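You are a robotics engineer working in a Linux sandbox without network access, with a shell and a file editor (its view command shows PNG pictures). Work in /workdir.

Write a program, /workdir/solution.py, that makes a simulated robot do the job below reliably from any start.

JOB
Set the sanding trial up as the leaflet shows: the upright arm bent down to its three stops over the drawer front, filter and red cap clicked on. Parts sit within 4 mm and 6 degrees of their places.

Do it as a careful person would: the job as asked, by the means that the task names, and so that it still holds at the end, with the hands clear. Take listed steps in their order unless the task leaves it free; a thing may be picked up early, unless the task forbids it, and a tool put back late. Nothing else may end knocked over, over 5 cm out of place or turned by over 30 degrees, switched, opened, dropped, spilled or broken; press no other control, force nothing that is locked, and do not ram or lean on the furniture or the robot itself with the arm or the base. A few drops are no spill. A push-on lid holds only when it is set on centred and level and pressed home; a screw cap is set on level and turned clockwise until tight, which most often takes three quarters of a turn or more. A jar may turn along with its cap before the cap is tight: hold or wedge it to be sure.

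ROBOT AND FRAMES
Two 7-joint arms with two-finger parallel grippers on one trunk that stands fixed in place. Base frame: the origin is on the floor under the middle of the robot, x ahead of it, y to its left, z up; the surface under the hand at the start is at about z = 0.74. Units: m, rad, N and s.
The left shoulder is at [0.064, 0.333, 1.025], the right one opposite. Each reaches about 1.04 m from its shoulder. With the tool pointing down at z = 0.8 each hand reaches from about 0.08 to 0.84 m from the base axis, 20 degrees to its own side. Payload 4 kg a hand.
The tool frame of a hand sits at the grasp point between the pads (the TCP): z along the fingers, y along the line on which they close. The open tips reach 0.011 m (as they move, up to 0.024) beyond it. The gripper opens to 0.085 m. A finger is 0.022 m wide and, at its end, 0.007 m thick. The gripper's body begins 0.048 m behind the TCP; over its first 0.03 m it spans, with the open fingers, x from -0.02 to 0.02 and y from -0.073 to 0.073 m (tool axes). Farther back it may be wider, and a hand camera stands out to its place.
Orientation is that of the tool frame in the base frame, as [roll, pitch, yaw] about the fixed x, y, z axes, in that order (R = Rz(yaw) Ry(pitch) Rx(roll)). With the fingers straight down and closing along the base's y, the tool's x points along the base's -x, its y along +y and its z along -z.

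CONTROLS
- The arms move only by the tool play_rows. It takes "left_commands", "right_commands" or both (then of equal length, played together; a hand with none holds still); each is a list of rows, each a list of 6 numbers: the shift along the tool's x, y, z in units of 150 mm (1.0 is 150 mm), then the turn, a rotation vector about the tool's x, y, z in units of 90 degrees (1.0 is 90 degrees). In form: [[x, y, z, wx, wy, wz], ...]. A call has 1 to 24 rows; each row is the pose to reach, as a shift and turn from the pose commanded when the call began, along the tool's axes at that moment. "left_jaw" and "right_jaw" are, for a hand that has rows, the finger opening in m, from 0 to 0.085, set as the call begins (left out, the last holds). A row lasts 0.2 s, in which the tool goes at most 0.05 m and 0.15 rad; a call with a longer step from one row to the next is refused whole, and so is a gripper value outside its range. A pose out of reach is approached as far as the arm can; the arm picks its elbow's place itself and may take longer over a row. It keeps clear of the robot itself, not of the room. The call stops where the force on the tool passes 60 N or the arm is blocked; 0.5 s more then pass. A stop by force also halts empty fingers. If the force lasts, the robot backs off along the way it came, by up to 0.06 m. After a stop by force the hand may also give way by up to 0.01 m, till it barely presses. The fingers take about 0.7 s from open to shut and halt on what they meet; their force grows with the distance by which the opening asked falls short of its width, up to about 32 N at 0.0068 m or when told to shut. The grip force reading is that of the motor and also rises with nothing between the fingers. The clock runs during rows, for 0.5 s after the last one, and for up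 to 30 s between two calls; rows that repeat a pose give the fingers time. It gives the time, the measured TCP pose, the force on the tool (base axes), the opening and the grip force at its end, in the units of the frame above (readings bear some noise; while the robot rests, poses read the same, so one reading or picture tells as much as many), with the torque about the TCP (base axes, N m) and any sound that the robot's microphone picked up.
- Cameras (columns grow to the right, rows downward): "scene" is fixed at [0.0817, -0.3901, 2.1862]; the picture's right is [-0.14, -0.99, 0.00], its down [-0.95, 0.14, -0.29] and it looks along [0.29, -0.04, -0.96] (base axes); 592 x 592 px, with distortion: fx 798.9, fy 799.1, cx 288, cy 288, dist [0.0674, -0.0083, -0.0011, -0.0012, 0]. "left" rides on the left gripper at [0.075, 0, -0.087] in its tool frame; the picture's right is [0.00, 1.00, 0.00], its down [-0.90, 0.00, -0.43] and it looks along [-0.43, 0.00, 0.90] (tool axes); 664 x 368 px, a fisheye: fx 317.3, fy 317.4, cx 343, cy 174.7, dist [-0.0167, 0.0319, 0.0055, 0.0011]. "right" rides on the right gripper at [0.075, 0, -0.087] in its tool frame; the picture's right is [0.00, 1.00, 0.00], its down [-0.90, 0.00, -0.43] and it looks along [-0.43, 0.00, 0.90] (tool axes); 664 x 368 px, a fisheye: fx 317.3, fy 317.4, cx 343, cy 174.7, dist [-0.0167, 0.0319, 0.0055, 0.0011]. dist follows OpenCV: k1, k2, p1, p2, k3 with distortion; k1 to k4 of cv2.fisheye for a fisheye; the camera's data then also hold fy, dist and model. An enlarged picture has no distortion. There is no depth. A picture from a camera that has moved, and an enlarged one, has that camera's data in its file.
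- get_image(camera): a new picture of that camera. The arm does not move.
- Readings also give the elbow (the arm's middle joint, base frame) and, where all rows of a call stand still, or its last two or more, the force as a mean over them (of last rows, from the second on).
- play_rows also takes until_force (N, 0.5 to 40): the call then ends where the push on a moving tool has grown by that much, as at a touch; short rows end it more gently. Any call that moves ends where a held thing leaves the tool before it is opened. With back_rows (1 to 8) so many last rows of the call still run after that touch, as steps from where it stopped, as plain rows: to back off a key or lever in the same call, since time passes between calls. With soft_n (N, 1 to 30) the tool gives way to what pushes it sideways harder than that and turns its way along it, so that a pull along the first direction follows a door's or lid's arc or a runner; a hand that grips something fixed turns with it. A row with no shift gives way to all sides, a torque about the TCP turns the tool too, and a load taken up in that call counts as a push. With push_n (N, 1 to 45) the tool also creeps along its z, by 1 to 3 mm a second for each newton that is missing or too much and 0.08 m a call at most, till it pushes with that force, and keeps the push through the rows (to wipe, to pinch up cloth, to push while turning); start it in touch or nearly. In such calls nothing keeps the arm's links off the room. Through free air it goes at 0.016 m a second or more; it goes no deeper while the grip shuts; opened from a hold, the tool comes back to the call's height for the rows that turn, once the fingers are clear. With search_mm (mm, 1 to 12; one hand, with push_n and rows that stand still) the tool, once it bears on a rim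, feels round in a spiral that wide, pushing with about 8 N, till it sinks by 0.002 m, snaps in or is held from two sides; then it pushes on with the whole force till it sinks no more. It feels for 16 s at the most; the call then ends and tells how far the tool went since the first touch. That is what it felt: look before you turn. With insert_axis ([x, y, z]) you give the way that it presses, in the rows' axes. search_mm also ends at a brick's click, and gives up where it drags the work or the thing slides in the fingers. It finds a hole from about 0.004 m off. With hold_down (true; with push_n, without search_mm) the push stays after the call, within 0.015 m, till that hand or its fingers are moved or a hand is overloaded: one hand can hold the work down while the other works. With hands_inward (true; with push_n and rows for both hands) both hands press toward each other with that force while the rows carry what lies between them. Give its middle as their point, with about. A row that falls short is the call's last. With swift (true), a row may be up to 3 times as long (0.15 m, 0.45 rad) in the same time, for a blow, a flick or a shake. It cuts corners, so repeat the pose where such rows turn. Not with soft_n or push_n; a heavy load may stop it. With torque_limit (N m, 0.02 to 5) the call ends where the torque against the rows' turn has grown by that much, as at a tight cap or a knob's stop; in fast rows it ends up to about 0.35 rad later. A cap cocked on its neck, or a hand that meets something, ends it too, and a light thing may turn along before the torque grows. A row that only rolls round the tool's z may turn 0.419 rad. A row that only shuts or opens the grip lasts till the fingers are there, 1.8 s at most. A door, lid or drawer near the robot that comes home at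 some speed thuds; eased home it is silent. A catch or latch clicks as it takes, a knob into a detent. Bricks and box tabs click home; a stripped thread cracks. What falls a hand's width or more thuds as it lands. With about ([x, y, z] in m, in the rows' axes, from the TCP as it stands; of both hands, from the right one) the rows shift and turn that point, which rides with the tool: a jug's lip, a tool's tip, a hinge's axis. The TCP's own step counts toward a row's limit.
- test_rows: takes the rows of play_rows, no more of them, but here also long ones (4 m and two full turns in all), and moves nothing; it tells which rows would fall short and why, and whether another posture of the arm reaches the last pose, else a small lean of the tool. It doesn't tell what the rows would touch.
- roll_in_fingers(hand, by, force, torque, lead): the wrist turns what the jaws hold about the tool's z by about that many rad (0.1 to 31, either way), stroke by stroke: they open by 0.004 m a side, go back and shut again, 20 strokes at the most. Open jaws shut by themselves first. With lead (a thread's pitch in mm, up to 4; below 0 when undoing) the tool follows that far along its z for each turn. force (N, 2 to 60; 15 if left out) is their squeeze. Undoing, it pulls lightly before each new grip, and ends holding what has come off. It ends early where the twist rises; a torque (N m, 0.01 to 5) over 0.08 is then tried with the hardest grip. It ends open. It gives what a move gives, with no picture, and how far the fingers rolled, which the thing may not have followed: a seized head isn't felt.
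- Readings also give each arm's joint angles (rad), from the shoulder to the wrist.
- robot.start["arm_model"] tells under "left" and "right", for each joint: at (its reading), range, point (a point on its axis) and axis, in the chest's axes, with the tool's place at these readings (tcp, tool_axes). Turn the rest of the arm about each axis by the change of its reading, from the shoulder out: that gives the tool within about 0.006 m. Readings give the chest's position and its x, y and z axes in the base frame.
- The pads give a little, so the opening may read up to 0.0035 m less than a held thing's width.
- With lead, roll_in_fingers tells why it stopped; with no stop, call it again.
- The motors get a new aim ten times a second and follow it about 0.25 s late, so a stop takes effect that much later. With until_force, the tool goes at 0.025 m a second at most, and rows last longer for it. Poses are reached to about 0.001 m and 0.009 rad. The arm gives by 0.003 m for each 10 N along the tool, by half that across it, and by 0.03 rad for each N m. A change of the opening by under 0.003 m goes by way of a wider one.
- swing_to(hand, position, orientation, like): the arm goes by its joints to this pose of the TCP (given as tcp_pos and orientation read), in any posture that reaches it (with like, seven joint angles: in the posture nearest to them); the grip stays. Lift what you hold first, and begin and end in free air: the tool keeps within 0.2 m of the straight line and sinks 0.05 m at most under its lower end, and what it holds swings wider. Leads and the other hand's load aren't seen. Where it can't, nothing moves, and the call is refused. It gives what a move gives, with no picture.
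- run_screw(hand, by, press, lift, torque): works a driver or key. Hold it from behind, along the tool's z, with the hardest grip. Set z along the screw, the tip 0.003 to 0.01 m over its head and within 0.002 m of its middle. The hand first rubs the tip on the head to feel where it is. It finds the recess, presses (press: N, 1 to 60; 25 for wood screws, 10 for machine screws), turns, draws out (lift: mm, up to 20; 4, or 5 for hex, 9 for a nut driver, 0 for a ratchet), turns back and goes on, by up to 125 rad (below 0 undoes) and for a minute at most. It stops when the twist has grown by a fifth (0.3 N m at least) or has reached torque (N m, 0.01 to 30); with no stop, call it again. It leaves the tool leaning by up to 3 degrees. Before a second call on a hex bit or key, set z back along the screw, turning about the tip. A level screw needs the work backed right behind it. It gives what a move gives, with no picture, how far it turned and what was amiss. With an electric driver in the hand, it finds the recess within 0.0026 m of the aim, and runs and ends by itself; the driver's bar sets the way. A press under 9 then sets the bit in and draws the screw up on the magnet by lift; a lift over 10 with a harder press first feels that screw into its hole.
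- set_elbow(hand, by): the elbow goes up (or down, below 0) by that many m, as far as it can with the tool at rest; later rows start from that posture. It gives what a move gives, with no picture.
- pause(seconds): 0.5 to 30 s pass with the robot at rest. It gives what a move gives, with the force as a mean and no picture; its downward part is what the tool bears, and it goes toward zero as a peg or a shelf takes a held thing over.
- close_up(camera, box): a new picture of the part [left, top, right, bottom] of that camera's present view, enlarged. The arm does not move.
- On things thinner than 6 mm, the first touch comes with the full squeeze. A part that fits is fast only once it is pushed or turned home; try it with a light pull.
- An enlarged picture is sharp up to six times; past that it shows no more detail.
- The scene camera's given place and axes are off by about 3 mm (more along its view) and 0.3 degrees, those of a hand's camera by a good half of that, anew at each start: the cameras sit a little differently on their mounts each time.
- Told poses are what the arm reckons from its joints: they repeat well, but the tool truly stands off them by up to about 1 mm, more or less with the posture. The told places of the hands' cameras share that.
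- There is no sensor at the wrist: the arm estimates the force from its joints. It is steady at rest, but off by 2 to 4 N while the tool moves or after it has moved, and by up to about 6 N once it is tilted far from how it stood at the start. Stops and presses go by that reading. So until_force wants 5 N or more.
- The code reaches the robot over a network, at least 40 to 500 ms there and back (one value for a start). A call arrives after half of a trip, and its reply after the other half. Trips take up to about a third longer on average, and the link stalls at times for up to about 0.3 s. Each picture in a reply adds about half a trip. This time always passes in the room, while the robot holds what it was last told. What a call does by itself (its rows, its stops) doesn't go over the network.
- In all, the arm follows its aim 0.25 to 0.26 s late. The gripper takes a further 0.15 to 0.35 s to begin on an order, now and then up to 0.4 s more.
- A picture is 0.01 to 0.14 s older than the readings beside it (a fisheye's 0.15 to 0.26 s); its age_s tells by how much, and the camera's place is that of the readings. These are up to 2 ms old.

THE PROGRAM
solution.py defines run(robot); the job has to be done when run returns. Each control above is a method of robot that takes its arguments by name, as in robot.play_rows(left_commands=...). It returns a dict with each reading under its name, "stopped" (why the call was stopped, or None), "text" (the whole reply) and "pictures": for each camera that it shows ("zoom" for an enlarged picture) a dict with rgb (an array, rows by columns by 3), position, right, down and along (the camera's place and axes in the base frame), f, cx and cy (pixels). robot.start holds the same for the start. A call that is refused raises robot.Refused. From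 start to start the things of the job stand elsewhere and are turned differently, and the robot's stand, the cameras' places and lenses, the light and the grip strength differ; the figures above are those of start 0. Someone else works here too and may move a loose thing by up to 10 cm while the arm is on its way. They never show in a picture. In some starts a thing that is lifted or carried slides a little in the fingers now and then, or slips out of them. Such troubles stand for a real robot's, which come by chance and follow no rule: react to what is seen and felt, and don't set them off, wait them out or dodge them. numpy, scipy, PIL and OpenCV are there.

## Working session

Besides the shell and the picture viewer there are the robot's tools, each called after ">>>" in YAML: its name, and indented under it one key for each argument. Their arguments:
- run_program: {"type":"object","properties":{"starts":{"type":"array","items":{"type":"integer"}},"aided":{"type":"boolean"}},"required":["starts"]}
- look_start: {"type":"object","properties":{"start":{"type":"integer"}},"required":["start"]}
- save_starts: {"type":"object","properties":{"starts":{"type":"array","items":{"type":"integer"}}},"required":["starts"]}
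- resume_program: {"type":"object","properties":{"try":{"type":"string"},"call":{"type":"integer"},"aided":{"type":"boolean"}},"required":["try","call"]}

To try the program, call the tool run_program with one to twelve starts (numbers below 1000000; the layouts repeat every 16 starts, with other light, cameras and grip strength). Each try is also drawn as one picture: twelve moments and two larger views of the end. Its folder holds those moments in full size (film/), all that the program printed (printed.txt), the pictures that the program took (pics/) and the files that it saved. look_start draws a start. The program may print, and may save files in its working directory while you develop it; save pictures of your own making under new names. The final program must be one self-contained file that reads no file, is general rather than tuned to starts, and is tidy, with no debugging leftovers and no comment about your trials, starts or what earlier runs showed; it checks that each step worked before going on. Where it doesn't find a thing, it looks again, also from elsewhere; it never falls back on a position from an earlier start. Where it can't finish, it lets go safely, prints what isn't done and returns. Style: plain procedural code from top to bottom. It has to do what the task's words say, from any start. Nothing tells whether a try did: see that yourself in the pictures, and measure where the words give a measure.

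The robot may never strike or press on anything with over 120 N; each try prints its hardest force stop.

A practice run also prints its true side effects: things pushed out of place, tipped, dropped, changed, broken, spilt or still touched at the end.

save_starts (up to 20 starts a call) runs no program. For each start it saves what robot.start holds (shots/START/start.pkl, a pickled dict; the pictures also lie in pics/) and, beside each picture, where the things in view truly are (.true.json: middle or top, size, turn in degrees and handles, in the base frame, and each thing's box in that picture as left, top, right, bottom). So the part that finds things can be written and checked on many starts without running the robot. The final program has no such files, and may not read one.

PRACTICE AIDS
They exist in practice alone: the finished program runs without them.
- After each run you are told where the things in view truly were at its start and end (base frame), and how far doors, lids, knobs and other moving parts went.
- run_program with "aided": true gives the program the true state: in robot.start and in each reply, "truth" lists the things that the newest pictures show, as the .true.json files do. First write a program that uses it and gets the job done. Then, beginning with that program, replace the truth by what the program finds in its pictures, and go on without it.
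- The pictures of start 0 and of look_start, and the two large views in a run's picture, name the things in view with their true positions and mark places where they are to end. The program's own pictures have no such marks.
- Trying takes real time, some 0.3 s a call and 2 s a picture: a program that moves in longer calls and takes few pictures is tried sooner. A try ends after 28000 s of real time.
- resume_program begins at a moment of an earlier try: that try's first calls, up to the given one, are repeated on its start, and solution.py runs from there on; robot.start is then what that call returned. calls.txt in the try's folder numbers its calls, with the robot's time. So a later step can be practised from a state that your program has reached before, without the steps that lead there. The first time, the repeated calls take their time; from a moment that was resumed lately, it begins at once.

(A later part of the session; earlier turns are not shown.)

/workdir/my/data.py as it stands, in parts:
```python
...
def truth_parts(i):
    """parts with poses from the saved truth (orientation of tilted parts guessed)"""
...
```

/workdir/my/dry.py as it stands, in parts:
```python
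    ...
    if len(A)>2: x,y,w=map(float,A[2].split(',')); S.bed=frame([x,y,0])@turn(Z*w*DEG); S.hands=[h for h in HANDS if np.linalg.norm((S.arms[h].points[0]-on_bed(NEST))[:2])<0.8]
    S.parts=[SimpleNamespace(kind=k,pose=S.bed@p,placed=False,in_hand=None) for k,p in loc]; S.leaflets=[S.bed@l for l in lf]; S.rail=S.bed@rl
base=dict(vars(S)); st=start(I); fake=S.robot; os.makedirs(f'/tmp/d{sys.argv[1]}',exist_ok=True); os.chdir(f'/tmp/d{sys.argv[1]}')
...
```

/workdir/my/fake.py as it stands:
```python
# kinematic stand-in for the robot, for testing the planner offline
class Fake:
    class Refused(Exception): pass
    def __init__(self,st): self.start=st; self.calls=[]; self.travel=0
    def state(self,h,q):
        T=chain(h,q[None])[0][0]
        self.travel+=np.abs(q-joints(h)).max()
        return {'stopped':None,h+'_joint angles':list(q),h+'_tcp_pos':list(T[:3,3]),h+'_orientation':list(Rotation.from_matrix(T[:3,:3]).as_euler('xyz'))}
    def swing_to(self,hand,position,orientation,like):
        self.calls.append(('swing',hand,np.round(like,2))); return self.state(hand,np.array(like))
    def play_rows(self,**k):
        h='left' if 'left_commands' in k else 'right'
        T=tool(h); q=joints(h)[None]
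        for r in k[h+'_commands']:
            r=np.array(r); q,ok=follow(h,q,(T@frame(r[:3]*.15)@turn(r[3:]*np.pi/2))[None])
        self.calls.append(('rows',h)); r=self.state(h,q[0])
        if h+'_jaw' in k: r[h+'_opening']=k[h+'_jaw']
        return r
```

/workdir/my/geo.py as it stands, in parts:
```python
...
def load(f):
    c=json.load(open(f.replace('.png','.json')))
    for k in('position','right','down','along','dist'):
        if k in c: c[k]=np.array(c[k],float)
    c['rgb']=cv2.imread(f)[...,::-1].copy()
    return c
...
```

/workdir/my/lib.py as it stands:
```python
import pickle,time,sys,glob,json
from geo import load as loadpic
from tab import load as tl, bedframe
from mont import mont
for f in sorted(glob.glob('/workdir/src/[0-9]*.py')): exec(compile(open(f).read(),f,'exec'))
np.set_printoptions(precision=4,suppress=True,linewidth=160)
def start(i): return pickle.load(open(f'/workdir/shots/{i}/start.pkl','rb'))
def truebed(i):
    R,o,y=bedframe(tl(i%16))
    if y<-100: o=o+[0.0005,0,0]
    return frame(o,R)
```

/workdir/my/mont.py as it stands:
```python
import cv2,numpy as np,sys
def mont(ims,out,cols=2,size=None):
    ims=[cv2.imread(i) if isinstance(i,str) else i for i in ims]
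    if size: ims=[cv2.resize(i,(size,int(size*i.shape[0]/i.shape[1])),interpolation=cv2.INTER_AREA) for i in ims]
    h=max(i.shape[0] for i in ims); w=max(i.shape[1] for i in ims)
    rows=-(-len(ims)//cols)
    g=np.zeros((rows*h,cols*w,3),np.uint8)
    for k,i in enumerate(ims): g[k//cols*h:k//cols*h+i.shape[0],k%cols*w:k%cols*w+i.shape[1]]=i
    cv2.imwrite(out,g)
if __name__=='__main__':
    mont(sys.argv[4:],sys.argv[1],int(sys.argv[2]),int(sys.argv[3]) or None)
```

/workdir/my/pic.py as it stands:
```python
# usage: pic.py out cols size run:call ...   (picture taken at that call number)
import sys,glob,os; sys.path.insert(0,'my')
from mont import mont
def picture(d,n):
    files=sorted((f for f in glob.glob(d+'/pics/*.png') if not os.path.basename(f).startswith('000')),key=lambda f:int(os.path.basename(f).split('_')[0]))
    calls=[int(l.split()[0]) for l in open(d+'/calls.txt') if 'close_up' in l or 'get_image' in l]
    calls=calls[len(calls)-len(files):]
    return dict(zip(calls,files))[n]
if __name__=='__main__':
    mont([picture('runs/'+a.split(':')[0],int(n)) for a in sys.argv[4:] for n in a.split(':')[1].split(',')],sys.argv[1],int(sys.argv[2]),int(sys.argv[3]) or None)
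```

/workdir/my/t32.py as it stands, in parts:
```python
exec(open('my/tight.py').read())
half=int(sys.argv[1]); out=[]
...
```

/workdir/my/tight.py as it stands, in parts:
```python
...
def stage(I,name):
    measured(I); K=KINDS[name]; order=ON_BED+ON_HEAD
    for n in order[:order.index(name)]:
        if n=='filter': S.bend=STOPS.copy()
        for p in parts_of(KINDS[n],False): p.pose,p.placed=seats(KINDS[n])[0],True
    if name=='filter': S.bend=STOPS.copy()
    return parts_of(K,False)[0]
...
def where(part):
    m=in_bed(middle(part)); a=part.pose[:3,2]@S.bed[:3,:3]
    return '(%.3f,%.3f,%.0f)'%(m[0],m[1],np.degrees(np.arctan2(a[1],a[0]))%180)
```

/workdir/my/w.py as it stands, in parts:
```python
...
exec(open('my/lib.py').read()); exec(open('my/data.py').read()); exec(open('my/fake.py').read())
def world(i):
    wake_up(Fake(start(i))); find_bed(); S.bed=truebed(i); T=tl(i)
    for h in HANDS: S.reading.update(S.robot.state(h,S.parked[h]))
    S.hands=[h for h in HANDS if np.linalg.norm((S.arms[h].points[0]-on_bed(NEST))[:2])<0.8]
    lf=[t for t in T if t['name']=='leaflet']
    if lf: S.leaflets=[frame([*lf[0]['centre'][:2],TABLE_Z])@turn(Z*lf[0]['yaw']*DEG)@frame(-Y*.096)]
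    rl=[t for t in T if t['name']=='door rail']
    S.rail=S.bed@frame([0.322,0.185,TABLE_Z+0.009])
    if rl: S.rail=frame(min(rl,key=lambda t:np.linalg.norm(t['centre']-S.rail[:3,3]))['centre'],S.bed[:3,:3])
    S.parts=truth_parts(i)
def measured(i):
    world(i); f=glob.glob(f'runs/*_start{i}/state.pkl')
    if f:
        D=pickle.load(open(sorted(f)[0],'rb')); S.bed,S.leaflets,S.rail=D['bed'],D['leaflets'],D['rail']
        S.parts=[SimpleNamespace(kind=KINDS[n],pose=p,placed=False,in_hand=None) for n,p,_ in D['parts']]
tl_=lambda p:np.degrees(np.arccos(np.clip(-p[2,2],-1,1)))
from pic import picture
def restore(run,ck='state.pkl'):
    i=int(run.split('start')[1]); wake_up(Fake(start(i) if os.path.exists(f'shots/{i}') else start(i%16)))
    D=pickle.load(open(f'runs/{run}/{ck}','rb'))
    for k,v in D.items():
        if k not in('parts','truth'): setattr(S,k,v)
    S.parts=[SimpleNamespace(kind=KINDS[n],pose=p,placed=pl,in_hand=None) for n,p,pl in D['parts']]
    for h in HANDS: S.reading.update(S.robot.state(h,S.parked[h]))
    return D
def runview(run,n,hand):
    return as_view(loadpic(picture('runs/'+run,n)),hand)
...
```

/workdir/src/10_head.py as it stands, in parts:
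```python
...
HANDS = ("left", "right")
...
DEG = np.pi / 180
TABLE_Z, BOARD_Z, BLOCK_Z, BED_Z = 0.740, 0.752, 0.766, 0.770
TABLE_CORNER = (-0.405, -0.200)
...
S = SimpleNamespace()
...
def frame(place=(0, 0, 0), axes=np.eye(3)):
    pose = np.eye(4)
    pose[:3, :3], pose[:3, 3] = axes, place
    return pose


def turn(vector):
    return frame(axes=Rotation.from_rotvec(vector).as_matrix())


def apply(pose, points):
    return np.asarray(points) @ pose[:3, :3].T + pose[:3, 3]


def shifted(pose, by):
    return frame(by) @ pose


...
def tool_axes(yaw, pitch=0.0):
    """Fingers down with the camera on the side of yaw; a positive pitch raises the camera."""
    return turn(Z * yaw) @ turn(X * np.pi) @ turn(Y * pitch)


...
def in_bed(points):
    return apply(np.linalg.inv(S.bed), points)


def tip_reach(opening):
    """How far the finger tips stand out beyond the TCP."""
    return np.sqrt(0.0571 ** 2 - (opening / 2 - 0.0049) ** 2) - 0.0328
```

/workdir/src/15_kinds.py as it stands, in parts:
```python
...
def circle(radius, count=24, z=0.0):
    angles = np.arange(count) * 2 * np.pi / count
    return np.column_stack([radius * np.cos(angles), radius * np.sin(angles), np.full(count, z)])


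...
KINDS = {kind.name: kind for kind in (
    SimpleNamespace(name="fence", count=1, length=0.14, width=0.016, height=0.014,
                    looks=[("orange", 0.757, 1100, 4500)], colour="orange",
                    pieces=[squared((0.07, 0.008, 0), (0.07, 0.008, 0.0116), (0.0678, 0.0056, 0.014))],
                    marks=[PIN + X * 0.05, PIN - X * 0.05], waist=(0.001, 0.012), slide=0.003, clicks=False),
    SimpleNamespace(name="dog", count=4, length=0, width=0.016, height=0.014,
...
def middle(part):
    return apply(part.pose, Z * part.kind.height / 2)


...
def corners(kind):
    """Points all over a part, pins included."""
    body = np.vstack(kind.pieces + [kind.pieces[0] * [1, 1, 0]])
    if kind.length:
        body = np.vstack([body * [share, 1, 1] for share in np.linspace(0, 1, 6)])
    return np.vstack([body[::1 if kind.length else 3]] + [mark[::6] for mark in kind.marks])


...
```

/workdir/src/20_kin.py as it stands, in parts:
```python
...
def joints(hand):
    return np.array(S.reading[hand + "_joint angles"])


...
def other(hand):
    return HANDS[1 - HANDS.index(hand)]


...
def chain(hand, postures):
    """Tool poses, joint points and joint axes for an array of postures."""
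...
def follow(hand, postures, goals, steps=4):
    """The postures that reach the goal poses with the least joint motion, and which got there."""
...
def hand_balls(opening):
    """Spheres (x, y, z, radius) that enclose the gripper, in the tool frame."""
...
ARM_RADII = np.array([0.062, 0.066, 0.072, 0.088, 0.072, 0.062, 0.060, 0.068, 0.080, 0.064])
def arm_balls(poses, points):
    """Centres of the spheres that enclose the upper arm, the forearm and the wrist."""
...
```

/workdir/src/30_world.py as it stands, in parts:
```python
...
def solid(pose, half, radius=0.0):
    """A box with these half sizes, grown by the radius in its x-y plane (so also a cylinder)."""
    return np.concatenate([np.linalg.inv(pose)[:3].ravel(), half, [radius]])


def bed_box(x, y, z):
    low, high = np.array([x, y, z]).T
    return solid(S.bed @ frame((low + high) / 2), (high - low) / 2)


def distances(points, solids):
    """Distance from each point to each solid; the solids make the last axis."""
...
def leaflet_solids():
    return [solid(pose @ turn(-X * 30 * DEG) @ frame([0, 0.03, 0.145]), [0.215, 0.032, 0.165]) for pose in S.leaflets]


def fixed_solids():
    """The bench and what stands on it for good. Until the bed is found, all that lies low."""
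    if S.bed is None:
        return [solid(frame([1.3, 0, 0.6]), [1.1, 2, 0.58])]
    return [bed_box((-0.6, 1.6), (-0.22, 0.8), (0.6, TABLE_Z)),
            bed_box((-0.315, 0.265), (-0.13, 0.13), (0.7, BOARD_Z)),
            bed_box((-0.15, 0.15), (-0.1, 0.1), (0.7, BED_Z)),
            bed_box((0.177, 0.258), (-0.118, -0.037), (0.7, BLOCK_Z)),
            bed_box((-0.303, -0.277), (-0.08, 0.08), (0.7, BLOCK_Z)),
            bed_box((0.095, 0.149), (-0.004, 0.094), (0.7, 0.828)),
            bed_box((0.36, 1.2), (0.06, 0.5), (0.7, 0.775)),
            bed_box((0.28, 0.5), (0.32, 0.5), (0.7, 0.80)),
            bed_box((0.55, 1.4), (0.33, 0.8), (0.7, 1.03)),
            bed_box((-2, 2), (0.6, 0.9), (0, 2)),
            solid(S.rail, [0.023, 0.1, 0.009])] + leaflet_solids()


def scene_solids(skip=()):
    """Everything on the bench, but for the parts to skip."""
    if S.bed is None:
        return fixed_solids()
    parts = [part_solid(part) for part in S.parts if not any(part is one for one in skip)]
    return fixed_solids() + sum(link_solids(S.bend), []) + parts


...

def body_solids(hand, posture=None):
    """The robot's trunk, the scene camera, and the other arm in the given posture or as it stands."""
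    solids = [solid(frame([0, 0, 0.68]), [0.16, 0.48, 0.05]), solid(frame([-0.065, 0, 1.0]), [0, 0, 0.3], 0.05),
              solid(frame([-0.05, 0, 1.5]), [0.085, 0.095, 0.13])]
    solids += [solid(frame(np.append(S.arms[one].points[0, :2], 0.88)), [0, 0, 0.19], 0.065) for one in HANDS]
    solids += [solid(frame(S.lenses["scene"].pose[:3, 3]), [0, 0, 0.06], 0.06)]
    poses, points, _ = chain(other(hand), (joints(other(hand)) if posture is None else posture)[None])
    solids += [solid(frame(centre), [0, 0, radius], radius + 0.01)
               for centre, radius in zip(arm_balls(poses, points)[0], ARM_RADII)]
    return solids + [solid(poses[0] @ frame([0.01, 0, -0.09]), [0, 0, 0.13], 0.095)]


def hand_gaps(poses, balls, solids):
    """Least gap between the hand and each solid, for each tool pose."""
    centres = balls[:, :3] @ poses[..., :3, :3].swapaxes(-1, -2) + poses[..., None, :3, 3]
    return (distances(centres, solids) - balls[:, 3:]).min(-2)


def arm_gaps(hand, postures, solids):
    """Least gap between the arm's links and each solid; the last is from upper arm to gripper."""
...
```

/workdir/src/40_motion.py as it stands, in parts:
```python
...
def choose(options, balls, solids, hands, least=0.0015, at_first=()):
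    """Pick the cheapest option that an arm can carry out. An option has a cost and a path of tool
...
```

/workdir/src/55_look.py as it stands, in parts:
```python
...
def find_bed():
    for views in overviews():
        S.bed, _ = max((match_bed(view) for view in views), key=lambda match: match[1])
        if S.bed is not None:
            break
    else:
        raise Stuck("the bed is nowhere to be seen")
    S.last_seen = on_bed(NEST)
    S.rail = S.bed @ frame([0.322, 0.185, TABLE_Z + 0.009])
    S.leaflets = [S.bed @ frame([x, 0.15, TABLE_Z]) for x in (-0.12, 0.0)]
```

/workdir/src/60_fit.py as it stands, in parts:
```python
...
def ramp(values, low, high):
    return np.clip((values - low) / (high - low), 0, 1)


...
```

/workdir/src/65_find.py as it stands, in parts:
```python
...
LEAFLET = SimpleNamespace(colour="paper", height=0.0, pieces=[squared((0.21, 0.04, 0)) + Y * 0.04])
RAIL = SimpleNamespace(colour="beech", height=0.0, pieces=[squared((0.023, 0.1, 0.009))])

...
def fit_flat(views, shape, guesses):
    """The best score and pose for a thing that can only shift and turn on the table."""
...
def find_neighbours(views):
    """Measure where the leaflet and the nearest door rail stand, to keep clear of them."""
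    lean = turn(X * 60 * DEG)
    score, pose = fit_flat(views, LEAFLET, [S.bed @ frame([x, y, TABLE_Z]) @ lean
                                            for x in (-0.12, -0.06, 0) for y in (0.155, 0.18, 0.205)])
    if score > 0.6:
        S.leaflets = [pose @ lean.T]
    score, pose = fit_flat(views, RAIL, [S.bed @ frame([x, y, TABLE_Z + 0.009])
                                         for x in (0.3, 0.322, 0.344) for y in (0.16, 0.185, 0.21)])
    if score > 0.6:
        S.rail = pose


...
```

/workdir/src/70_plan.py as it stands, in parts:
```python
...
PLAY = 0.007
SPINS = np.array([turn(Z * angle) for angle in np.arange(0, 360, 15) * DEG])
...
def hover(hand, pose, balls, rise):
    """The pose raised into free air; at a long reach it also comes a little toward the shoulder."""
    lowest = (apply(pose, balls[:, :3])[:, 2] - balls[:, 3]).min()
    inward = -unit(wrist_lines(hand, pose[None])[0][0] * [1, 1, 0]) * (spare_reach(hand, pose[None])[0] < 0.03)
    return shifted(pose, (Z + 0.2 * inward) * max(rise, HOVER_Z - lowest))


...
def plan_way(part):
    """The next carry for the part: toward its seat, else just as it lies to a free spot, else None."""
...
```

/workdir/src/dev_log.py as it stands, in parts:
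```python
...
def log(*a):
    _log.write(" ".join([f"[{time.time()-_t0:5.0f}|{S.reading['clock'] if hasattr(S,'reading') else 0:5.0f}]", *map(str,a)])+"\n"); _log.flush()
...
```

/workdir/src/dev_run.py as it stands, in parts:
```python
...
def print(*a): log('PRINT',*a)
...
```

```bash
cd /workdir && python3 my/mont.py my/a.png 2 600 runs/016_start31/film/08_234s.png runs/016_start31/film/09_281s.png; cat > my/t33.py <<'E'
exec(open('my/w.py').read())
import collections
R=collections.defaultdict(list)
for i in range(16):
    B=truebed(i); inv=np.linalg.inv(B); yaw=np.degrees(np.arctan2(B[1,0],B[0,0]))
    for t in tl(i):
        if t['name'] in('door rail','plain stile') or not any(w in t['name'] for w in('dog','fence','drawer front','ring','cap','filter','link','head','trial','leaflet')):
            c=apply(inv,t['centre']); R[t['name'],tuple(np.round(t['size'],3))].append((i,*c.round(3),round((t['yaw']-yaw+90)%180-90)))
for k,v in R.items():
    C=collections.Counter(tuple(float(a) for a in x[1:]) for x in v); print(k[0],np.array(k[1]),[(a,b) for a,b in C.most_common()])
E
python3 my/t33.py
```

```text
door rail [0.2   0.046 0.018] [((0.322, 0.185, 0.749, -90.0), 5), ((0.398, 0.185, 0.749, -90.0), 5), ((0.333, 0.187, 0.749, 88.0), 1), ((0.316, 0.16, 0.749, -86.0), 1)]
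plain stile [0.28  0.046 0.018] [((0.474, 0.225, 0.749, -90.0), 2)]
drilled hinge stile [0.28  0.046 0.018] [((0.55, 0.225, 0.749, -90.0), 1)]
```

View /workdir/my/a.png

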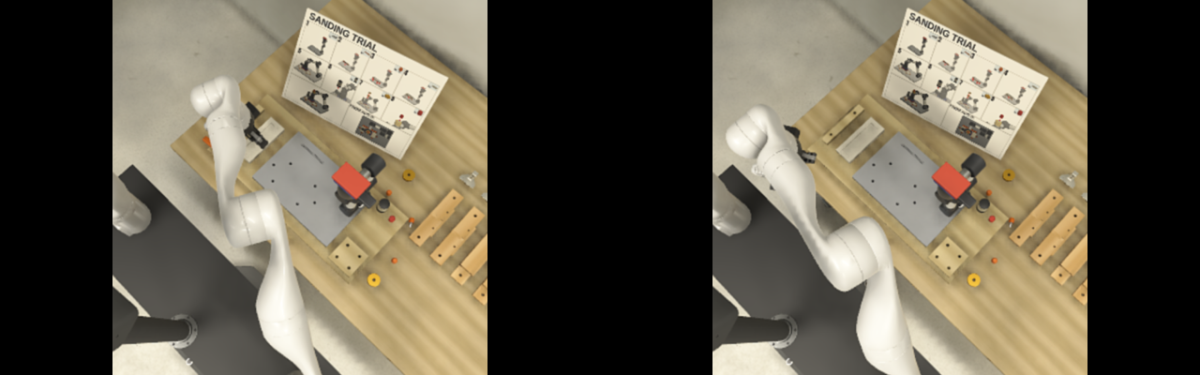

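```bash
cd /workdir && a=""; for s in 29 30 32 33 35 39; do l=$(grep -m1 -B4 "cannot be gripped" runs/016_start$s/log.txt); echo "$l" | grep FIT | tail -1 | cut -c14-; n=$(grep -m1 -B40 "cannot be gripped" runs/016_start$s/log.txt | grep close_up | tail -1 | sed -E 's/.*#([0-9]+).*/\1/'); a="$a 016_start$s:$n"; done; echo $a; python3 my/pic.py my/a.png 3 400 $a
```

```text
 FIT ring 2 [0.3577 0.1012 0.7458] -> [0.3559 0.0991 0.7448] [0. 0. 1.] score 0.91 lead 0.26
 FIT fence 2 [-0.2528  0.0112  0.7599] -> [-0.2559  0.0112  0.7591] [ 0.01 -0.   -1.  ] score 0.99 lead 0.22
016_start29:566 016_start30:428 016_start32:430 016_start33:325 016_start35:516 016_start39:103
```

View /workdir/my/a.png

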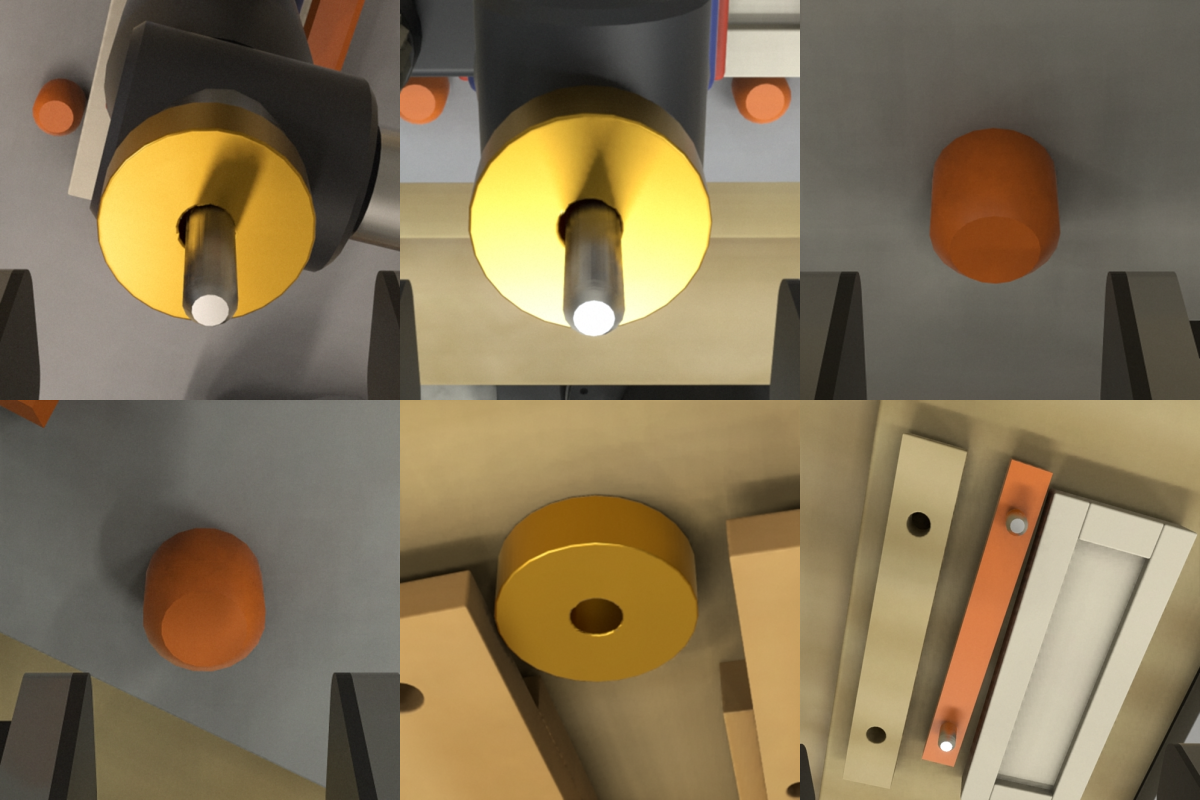

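```bash
cd /workdir && cat > my/t34.py <<'E'
exec(open('my/tight.py').read())
import collections
D=pickle.load(open('my/tight0.pkl','rb'))+pickle.load(open('my/tight1.pkl','rb'))
print({n:dict(collections.Counter(d[3] for d in D if d[1]==n)) for n in('dog','filter','ring','cap')})
im=np.full((560,1000,3),255,np.uint8); px=lambda x,y:(int((x+.36)*1200),int((.26-y)*1200))
for x0,x1,y0,y1 in((-.315,.265,-.13,.13),(-.15,.15,-.1,.1),(.177,.258,-.118,-.037),(-.303,-.277,-.08,.08),(.095,.149,-.004,.094),(.299,.345,.085,.285),(.375,.421,.085,.285),(-.12,.03,-.059,-.001)): cv2.rectangle(im,px(x0,y0),px(x1,y1),(150,150,150))
B={}
for I,n,p,t in D:
    if I not in B: measured(I); B[I]=S.bed
    m=apply(np.linalg.inv(B[I])@p,Z*KINDS[n].height/2)
    if t=='X': cv2.putText(im,n[0]+str(I),px(m[0]-.005,m[1]-.003),0,.4,(0,0,255))
    else: cv2.circle(im,px(*m[:2]),2,(0,160,0) if t!='a' else (255,0,0),-1)
cv2.imwrite('my/a.png',im)
E
python3 my/t34.py
```

```text
{'dog': {'X': 13, 'f': 60, 's': 47, 'a': 24}, 'filter': {'f': 96, 's': 23, 'X': 16, 'a': 9}, 'ring': {'f': 117, 'X': 27}, 'cap': {'f': 55, 'X': 20, 's': 49, 'a': 20}}
```

View /workdir/my/a.png

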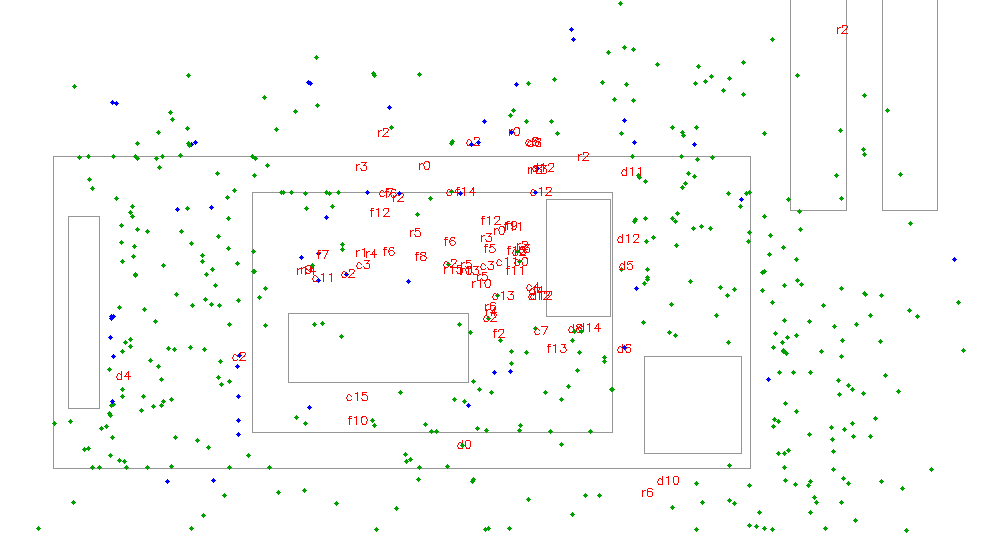

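```bash
cd /workdir
cat > my/t35.py <<'E'
exec(open('my/w.py').read())
import re
D=restore('016_start28',sorted(f for f in os.listdir('runs/016_start28') if f.startswith('ck_1') and len(f)==10)[1])
q=np.array([1.51,0.97,-0.32,1.64,1.49,1.47,0.56])[None]; T=chain('left',q)[0][0]
for dz in (0.02,0.04,0.06,0.08,0.1,0.118):
    q,_=follow('left',q,shifted(T,-Z*dz)[None],6)
    P,pts,_=chain('left',q); B=body_solids('left',S.parked['right'])
    print(dz,q.round(2),'wrist',pts[0,5].round(3),'elbow',pts[0,3].round(3),arm_gaps('left',q,B)[0,:7].round(3),hand_gaps(P,hand_balls(.023),B)[0,:4].round(3))
print(S.arms['right'].points[:2].round(3))
E
python3 my/t35.py; python3 my/mont.py my/a.png 2 600 runs/016_start28/film/08*.png runs/016_start28/film/09*.png; grep -B12 -m1 "did not reach" runs/016_start28/log.txt | grep "swing_to right" | cut -c1-150
```

```text
0.02 [[ 1.51  1.01 -0.31  1.64  1.5   1.46  0.52]] wrist [-0.009 -0.17   0.988] elbow [ 0.085 -0.024  1.25 ] [0.171 0.014 0.042 0.048 0.026 0.539 0.1  ] [0.082 0.143 0.389 0.397]
0.04 [[ 1.52  1.05 -0.3   1.63  1.52  1.46  0.49]] wrist [-0.009 -0.17   0.968] elbow [ 0.084 -0.033  1.235] [0.151 0.015 0.055 0.049 0.026 0.542 0.106] [0.062 0.143 0.408 0.397]
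0.06 [[ 1.52  1.09 -0.3   1.62  1.53  1.45  0.46]] wrist [-0.009 -0.17   0.948] elbow [ 0.083 -0.042  1.22 ] [0.131 0.016 0.069 0.049 0.026 0.545 0.111] [0.042 0.143 0.428 0.397]
0.08 [[ 1.53  1.13 -0.29  1.61  1.54  1.44  0.43]] wrist [-0.009 -0.17   0.928] elbow [ 0.081 -0.05   1.204] [0.111 0.017 0.084 0.05  0.026 0.549 0.111] [0.022 0.143 0.447 0.397]
0.1 [[ 1.53  1.18 -0.28  1.59  1.55  1.44  0.41]] wrist [-0.009 -0.17   0.908] elbow [ 0.08  -0.057  1.188] [0.091 0.018 0.1   0.051 0.026 0.554 0.11 ] [0.002 0.143 0.467 0.397]
0.118 [[ 1.54  1.22 -0.27  1.57  1.56  1.43  0.38]] wrist [-0.009 -0.17   0.89 ] elbow [ 0.078 -0.064  1.173] [0.073 0.019 0.114 0.052 0.026 0.558 0.108] [-0.016  0.143  0.484  0.397]
[[ 0.06  -0.33   0.896]
 [ 0.056 -0.334  1.025]]
```

View /workdir/my/a.png

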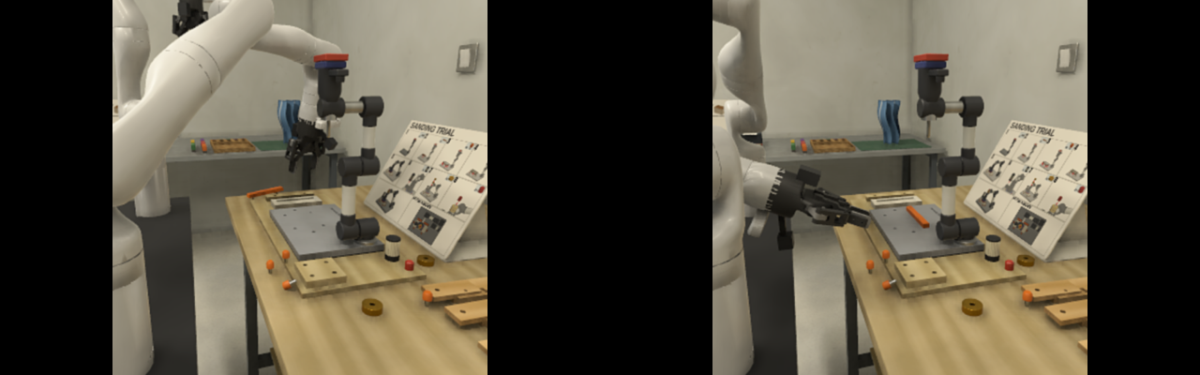

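```bash
cd /workdir && python3 - <<'E'
import re
def sub(p,a,b,n=1):
    s=open(p).read(); assert s.count(a)>=1,(p,a); open(p,'w').write(s.replace(a,b) if n==0 else s.replace(a,b,n))
# body
sub('src/30_world.py','''def body_solids(hand, posture=None):
    """The robot's trunk, the scene camera, and the other arm in the given posture or as it stands."""
    solids = [solid(frame([0, 0, 0.68]), [0.16, 0.48, 0.05]), solid(frame([-0.065, 0, 1.0]), [0, 0, 0.3], 0.05),
              solid(frame([-0.05, 0, 1.5]), [0.085, 0.095, 0.13])]
    solids += [solid(frame(np.append(S.arms[one].points[0, :2], 0.88)), [0, 0, 0.19], 0.065) for one in HANDS]
    solids += [solid(frame(S.lenses["scene"].pose[:3, 3]), [0, 0, 0.06], 0.06)]
    poses, points, _ = chain(other(hand), (joints(other(hand)) if posture is None else posture)[None])
    solids += [solid(frame(centre), [0, 0, radius], radius + 0.01)
               for centre, radius in zip(arm_balls(poses, points)[0], ARM_RADII)]
    return solids + [solid(poses[0] @ frame([0.01, 0, -0.09]), [0, 0, 0.13], 0.095)]
''','''def trunk_solids():
    """The robot's platform, its column and head, and the pedestals of its arms."""
    return ([solid(frame([0, 0, 0.68]), [0.165, 0.48, 0.056]), solid(frame([-0.065, 0, 1.0]), [0, 0, 0.3], 0.05),
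             solid(frame([-0.05, 0, 1.5]), [0.085, 0.095, 0.13])]
            + [solid(frame(np.append(S.arms[hand].points[0, :2], 0.88)), [0, 0, 0.19], 0.065) for hand in HANDS])


def body_solids(hand, posture=None):
    """The robot's trunk, the scene camera, and the other arm in the given posture or as it stands."""
    poses, points, _ = chain(other(hand), (joints(other(hand)) if posture is None else posture)[None])
    links = [solid(frame(centre), [0, 0, radius], radius + 0.01)
             for centre, radius in zip(arm_balls(poses, points)[0], ARM_RADII)]
    return trunk_solids() + links + [solid(poses[0] @ frame([0.01, 0, -0.09]), [0, 0, 0.13], 0.095),
                                     solid(frame(S.lenses["scene"].pose[:3, 3]), [0, 0, 0.06], 0.06)]
''')
# rails
sub('src/30_world.py','''            bed_box((0.36, 1.2), (0.06, 0.5), (0.7, 0.775)),
''','''            bed_box((0.58, 1.2), (0.06, 0.5), (0.7, 0.775)),
''')
sub('src/30_world.py','''            solid(S.rail, [0.023, 0.1, 0.009])] + leaflet_solids()''',
'''            solid(S.rails[0], [0.023, 0.1, 0.009]), solid(S.rails[1], [0.023, 0.1, 0.009]),
            bed_box((0.448, 0.58), (0.08, 0.37), (0.7, 0.76))] + leaflet_solids()''')
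sub('src/55_look.py','''    S.rail = S.bed @ frame([0.322, 0.185, TABLE_Z + 0.009])
''','''    S.rails = [S.bed @ frame([x, 0.185, TABLE_Z + 0.009]) for x in (0.322, 0.398)]
''')
sub('src/65_find.py','''    score, pose = fit_flat(views, RAIL, [S.bed @ frame([x, y, TABLE_Z + 0.009])
                                         for x in (0.3, 0.322, 0.344) for y in (0.16, 0.185, 0.21)])
    if score > 0.6:
        S.rail = pose
''','''    for i, rail in enumerate(S.rails):
        score, pose = fit_flat(views, RAIL, [rail @ frame([x, y, 0])
                                             for x in (-0.02, 0, 0.02) for y in (-0.025, 0, 0.025)])
        if score > 0.6:
            S.rails[i] = pose
''')
sub('src/65_find.py','the nearest door rail stand','the two door rails stand')
E
grep -n "S\.rail\b" -r src my/*.py | cut -c1-110
cat > my/t36.py <<'E'
exec(open('my/w.py').read())
import re
for run in sorted(glob.glob('runs/016_*')):
    r=run.split('/')[1]; D=restore(r); S.rails=[S.bed @ frame([x, 0.185, TABLE_Z + 0.009]) for x in (0.322, 0.398)]
    L=open(run+'/log.txt').read().split('READY')[0]; vs=[runview(r,int(n),h) for n,h in re.findall(r'#(\d+) get_image (\w+)',L)][-6:]
    out=[]
    for rail in S.rails:
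        sc,p=fit_flat(vs,RAIL,[rail@frame([x,y,0]) for x in(-.02,0,.02) for y in(-.025,0,.025)]); q=np.linalg.inv(S.bed)@p
        out.append('%.1f (%.3f %.3f %.0f)'%(sc,q[0,3],q[1,3],np.degrees(np.arctan2(q[1,0],q[0,0]))))
    print(r,*out)
E
python3 my/t36.py
```

```text
src/dev_stock.py:2:    pickle.dump(dict(bed=S.bed,mounts=S.mounts,greys=S.greys,leaflets=S.leaflets,rail=S.rai
my/data.py:39:    S.rail=S.bed@frame([0.322,0.185,TABLE_Z+0.009]); S.leaflets=[S.bed@frame([-0.05,0.19,TABLE_Z
my/dry.py:6:    measured(int(A[1])); inv=np.linalg.inv(S.bed); loc=[(p.kind,inv@p.pose) for p in S.parts]; lf=
my/dry.py:9:    S.parts=[SimpleNamespace(kind=k,pose=S.bed@p,placed=False,in_hand=None) for k,p in loc]; S.lea
my/t16.py:7:    lf=[t for t in T if t['name']=='leaflet'][0]; rl=min([t for t in T if t['name']=='door rail'],
my/t16.py:8:    print(s,np.round(sc,2),'leaflet',(apply(np.linalg.inv(S.leaflet),lf['centre'])*1e3).round(),np
my/t17.py:10:    S.rail=S.bed@frame([0.322,0.185,TABLE_Z+0.009])
my/t17.py:11:    if rl: S.rail=frame(min(rl,key=lambda t:np.linalg.norm(t['centre']-S.rail[:3,3]))['centre'],S
my/t18.py:10:    S.rail=S.bed@frame([0.322,0.185,TABLE_Z+0.009])
my/t18.py:11:    if rl: S.rail=frame(min(rl,key=lambda t:np.linalg.norm(t['centre']-S.rail[:3,3]))['centre'],S
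my/t18.py:15:    world(i); print('start',i,'leaflet',[in_bed(l[:3,3]) for l in S.leaflets],'rail',in_bed(S.rai
my/t19.py:6:        D=pickle.load(open(sorted(f)[0],'rb')); S.bed,S.leaflets,S.rail=D['bed'],D['leaflets'],D['
my/w.py:10:    S.rail=S.bed@frame([0.322,0.185,TABLE_Z+0.009])
my/w.py:11:    if rl: S.rail=frame(min(rl,key=lambda t:np.linalg.norm(t['centre']-S.rail[:3,3]))['centre'],S.b
my/w.py:16:        D=pickle.load(open(sorted(f)[0],'rb')); S.bed,S.leaflets,S.rail=D['bed'],D['leaflets'],D['r
016_start28 2.2 (0.331 0.186 -2) 2.1 (0.395 0.182 0)
016_start29 2.6 (0.315 0.158 4) 2.1 (0.398 0.181 -0)
016_start30 2.2 (0.322 0.185 0) 2.2 (0.398 0.184 -0)
016_start31 2.4 (0.322 0.183 -0) 2.1 (0.397 0.179 -0)
016_start32 1.3 (0.323 0.183 0) 1.5 (0.398 0.184 0)
016_start33 2.3 (0.319 0.186 0) 1.8 (0.394 0.186 1)
016_start34 2.4 (0.319 0.184 1) 2.1 (0.394 0.185 1)
016_start35 2.6 (0.320 0.181 0) 2.7 (0.395 0.182 0)
016_start36 2.3 (0.321 0.186 0) 1.0 (0.395 0.177 0)
016_start37 2.6 (0.318 0.184 -0) 2.2 (0.393 0.185 -0)
016_start38 1.4 (0.321 0.183 0) 1.5 (0.396 0.184 0)
016_start39 2.1 (0.320 0.184 0) 2.0 (0.395 0.183 1)
```

```bash
cd /workdir && sed -i 's/pieces=\[squared((0.023, 0.1, 0.009))\])/pieces=[squared((0.023, 0.1, 0.009), (0.023, 0.1, -0.009))])/' src/65_find.py && python3 my/t36.py | cut -c10- | paste - - ; python3 - <<'E'
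s=open('/workdir/my/w.py').read()
s=s.replace("    S.rail=S.bed@frame([0.322,0.185,TABLE_Z+0.009])\n","    S.rail=S.bed@frame([0.322,0.185,TABLE_Z+0.009])\n").replace("    S.parts=truth_parts(i)\n","    S.parts=truth_parts(i); fixrails()\n")
s=s.replace("for n,p,_ in D['parts']]\n","for n,p,_ in D['parts']]; fixrails()\n").replace("def world(i):","def fixrails():\n    r=[S.bed@frame([x,.185,TABLE_Z+.009]) for x in(.322,.398)]\n    if np.linalg.norm((S.rail-r[0])[:3,3])<.04: r[0]=S.rail\n    S.rails=r\ndef world(i):")
s=s.replace("    return D\n","    if 'rails' not in D: fixrails()\n    return D\n")
open('/workdir/my/w.py','w').write(s)
s=open('/workdir/my/dry.py').read()
s=s.replace("S.rail=S.bed@rl","S.rail=S.bed@rl; fixrails()").replace("'rail',","'rails',")
open('/workdir/my/dry.py','w').write(s)
E
cat my/lib.py | head -20
```

```text
28 1.8 (0.335 0.186 -2) 1.3 (0.401 0.187 -0)	29 1.8 (0.318 0.163 4) 1.4 (0.405 0.189 -0)
30 1.7 (0.322 0.186 0) 1.5 (0.398 0.186 -0)	31 1.7 (0.323 0.185 -1) 1.3 (0.404 0.187 -3)
32 1.3 (0.323 0.187 0) 1.2 (0.400 0.187 -0)	33 1.4 (0.323 0.187 -0) 1.1 (0.398 0.187 1)
34 2.0 (0.322 0.186 0) 1.4 (0.400 0.186 1)	35 2.0 (0.322 0.187 0) 1.8 (0.398 0.186 -1)
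36 2.0 (0.322 0.186 0) 0.9 (0.400 0.192 -2)	37 1.6 (0.322 0.186 -0) 1.4 (0.401 0.186 1)
38 1.4 (0.322 0.187 0) 1.2 (0.398 0.186 -0)	39 1.5 (0.322 0.186 0) 1.4 (0.397 0.185 2)
import pickle,time,sys,glob,json
from geo import load as loadpic
from tab import load as tl, bedframe
from mont import mont
for f in sorted(glob.glob('/workdir/src/[0-9]*.py')): exec(compile(open(f).read(),f,'exec'))
np.set_printoptions(precision=4,suppress=True,linewidth=160)
def start(i): return pickle.load(open(f'/workdir/shots/{i}/start.pkl','rb'))
def truebed(i):
    R,o,y=bedframe(tl(i%16))
    if y<-100: o=o+[0.0005,0,0]
    return frame(o,R)
```

```bash
cd /workdir && cat > src/75_nudge.py <<'E'
# ---------------------------------------------------------------- planning a nudge out of a tight spot

NUDGES = np.arange(0, 15) * 0.01
LEANS = np.array([turn(X * side) @ turn(Y * lean) @ spin @ tool_axes(0) for spin in SPINS[::6]
                  for side in np.arange(-60, 61, 15) * DEG for lean in np.arange(-60, 61, 15) * DEG])


def roominess(part, shifts, solids):
    """How freely a hand could pinch the part after each of these shifts, from 0 to 1."""
    kind, heading = part.kind, np.arctan2(part.pose[1, 0], part.pose[0, 0])
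    width = kind.width if kind.length else max(kind.width, kind.height)
    tips = middle(part) * [1, 1, 0] + Z * (apply(part.pose, corners(kind))[:, 2].min() + 0.009)
    tools = np.array([shifted(tool_axes(heading + yaw, pitch), tips) @ frame(-Z * tip_reach(width))
                      for yaw in np.arange(0, 360, 180 if kind.length else 30) * DEG for pitch in (-0.5, 0, 0.5)])
    return np.array([ramp(hand_gaps(shifted(tools, shift), hand_balls(width + PLAY), solids).min(1), -0.015, 0.003).mean()
                     for shift in shifts])


def nudge_gains(part, ahead, solids):
    """What it is worth to slide the part by each length in this direction, as far as it is free to
    go. A step down counts against it, and so does the table's edge."""
    shifts = NUDGES[:, None] * ahead
    body = apply(part.pose, corners(part.kind))
    core = middle(part) + 0.75 * (body - middle(part))
    shifts = shifts[np.logical_and.accumulate((distances(core + shifts[:, None], solids).min((1, 2)) > 0) | (NUDGES < 0.005))]
    under = (middle(part) + shifts) * [1, 1, 0] + Z * (body[:, 2].min() + 0.001)
    falls = (distances(under[:, None] - np.arange(40)[:, None] * Z * 0.001, solids).min(2) > 0).sum(1).clip(2) * 0.001 - 0.002
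    edge = (in_bed(under)[:, :2] - TABLE_CORNER).min(1)
    worth = roominess(part, shifts - falls[:, None] * Z, solids) - 12 * falls - 15 * np.maximum(0.09 - edge, 0)
    return worth - worth[0] - NUDGES[:len(worth)]


def behind(part, course):
    """Tool poses with the shut finger tips just behind the part, to slide it along the course's x."""
    body = apply(course.T @ part.pose, corners(part.kind))
    balls = hand_balls(0)
    x, y, z = np.moveaxis(balls[:, :3] @ LEANS[:, :3, :3].swapaxes(1, 2), 2, 0)
    lift = body[:, 2].min() + 0.0035 - (z - balls[:, 3]).min(1)
    low = z - balls[:, 3] + lift[:, None] < body[:, 2].max()
    poses = LEANS.copy()
    poses[:, :3, 3] = np.column_stack([body[:, 0].min() - 0.003 - np.where(low, x + balls[:, 3], -1).max(1),
                                       apply(course.T, middle(part))[1] - (y * low).sum(1) / low.sum(1), lift])
    return course @ poses


def plan_nudge(part):
    """A path on which a hand slides the part toward more room and comes back, or None."""
    solids, balls, options = scene_solids([part]), hand_balls(0), []
    heading = turn(Z * np.arctan2(part.pose[1, 0], part.pose[0, 0]))
    for course in heading @ SPINS[::6 if part.kind.length else 1]:
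        ahead = course[:3, 0]
        gains = nudge_gains(part, ahead, solids)
        if gains.max() < 0.03:
            continue
        starts = behind(part, course)
        starts = starts[hand_gaps(starts, balls, solids).min(1) > 0.0015]
        free = np.logical_and.accumulate([hand_gaps(shifted(starts, ahead * (length + 0.003)), balls, solids).min(1) > 0.0015
                                          for length in NUDGES[:len(gains)]])
        for start, worth in zip(starts, gains * free.T):
            if worth.max() > 0.03:
                stroke = [shifted(start, ahead * share * (NUDGES[worth.argmax()] + 0.003)) for share in (0, 0.5, 1)]
                for depth in (0.04, 0.1):
                    way = [start @ frame(-Z * share * depth) for share in (1, 0.65, 0.3)]
                    path = [hover(S.hands[0], way[0], balls, 0.02)] + way + stroke
                    options.append(SimpleNamespace(cost=12 * (1 - worth.max()) + 2 * (1 + start[2, 2]) + 5 * depth,
                                                   path=path + path[-2::-1], shift=ahead * NUDGES[worth.argmax()]))
    return choose(sorted(options, key=lambda option: option.cost)[:900], balls, solids, S.hands)


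E
cat > my/t37.py <<'E'
exec(open('my/tight.py').read())
D=[d for d in pickle.load(open('my/tight0.pkl','rb'))+pickle.load(open('my/tight1.pkl','rb')) if d[3]=='X'][int(sys.argv[1])::2]
ok=0
for I,n,p,_ in D:
    part=stage(I,n); part.pose=p; o='%d %s %s'%(I,n,where(part)); t=time.time(); res='stuck'
    for k in range(4):
        c=plan_nudge(part)
        if c is None: break
        part.pose=shifted(part.pose,c.shift); sol=scene_solids([part])
        for _ in range(30):
            if distances(apply(part.pose,corners(part.kind)),sol).min()>0.001: part.pose=shifted(part.pose,-Z*.001)
        o+=' >%s t%.0f'%(where(part),tl_(c.path[4]))
        tn=time.time()-t
        if plan_way(part) is not None: res='ok'; ok+=1; break
    if res!='ok' or k or len(sys.argv)>2: print(o,res,'%.0fs'%(time.time()-t))
print(ok,'of',len(D))
E
export OMP_NUM_THREADS=1 OPENBLAS_NUM_THREADS=1; (timeout 570 python3 -u my/t37.py 0 > /tmp/a1.txt 2>&1 & timeout 570 python3 -u my/t37.py 1 > /tmp/a2.txt 2>&1; wait); cat /tmp/a1.txt /tmp/a2.txt
```

```text
0 dog (0.026,-0.111,40) stuck 0s
0 ring (-0.007,0.122,0) stuck 0s
0 ring (0.028,0.035,0) stuck 0s
2 filter (0.055,-0.019,116) stuck 0s
2 ring (0.341,0.235,0) stuck 0s
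2 ring (0.074,0.055,0) stuck 0s
2 cap (0.071,0.050,176) stuck 0s
2 cap (0.047,-0.005,106) stuck 0s
4 cap (0.016,0.100,104) >(0.026,0.100,104) t61 stuck 12s
6 dog (0.159,-0.031,88) stuck 0s
6 filter (0.015,0.059,31) stuck 0s
8 dog (0.118,-0.014,112) stuck 0s
8 filter (-0.009,0.046,66) stuck 0s
12 dog (0.158,0.061,2) stuck 0s
12 filter (0.046,0.076,158) stuck 1s
12 cap (0.086,0.100,75) stuck 1s
14 filter (0.025,0.100,73) stuck 0s
3 ring (0.076,0.053,0) stuck 0s
3 cap (0.044,0.039,116) stuck 0s
5 dog (0.160,0.038,12) stuck 0s
5 ring (0.041,0.030,0) stuck 0s
5 ring (0.028,0.039,0) stuck 0s
7 cap (0.089,-0.016,17) stuck 1s
9 filter (0.066,0.072,93) stuck 1s
11 dog (0.162,0.116,179) stuck 0s
11 filter (0.065,0.071,28) stuck 0s
11 cap (0.058,0.042,151) stuck 0s
13 filter (0.067,0.051,169) stuck 0s
15 ring (0.014,0.035,0) stuck 0s
9 of 38
0 ring (0.055,0.067,0) stuck 1s
0 cap (0.073,0.042,41) stuck 0s
2 cap (0.014,0.040,73) stuck 0s
2 cap (-0.071,0.032,148) stuck 0s
2 cap (0.033,0.141,36) stuck 0s
4 dog (0.085,0.017,125) stuck 1s
4 cap (0.083,0.021,125) stuck 0s
6 filter (-0.036,0.050,141) stuck 0s
6 ring (0.048,0.004,0) stuck 0s
10 dog (0.192,-0.141,127) stuck 0s
10 ring (0.037,0.024,0) stuck 0s
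12 dog (0.086,0.014,174) stuck 1s
12 cap (0.084,0.014,174) stuck 0s
14 dog (0.127,-0.013,108) stuck 1s
3 ring (0.044,0.062,0) stuck 0s
3 cap (-0.059,0.039,44) stuck 1s
5 filter (0.048,0.053,32) stuck 1s
5 ring (-0.015,0.066,0) stuck 1s
7 filter (-0.091,0.048,165) stuck 1s
9 ring (-0.105,0.035,0) stuck 1s
11 filter (0.066,0.034,163) stuck 1s
11 cap (-0.096,0.028,120) stuck 1s
13 ring (0.027,0.034,0) stuck 1s
13 cap (0.054,0.014,162) stuck 0s
15 cap (-0.067,-0.070,117) stuck 0s
13 of 38
```

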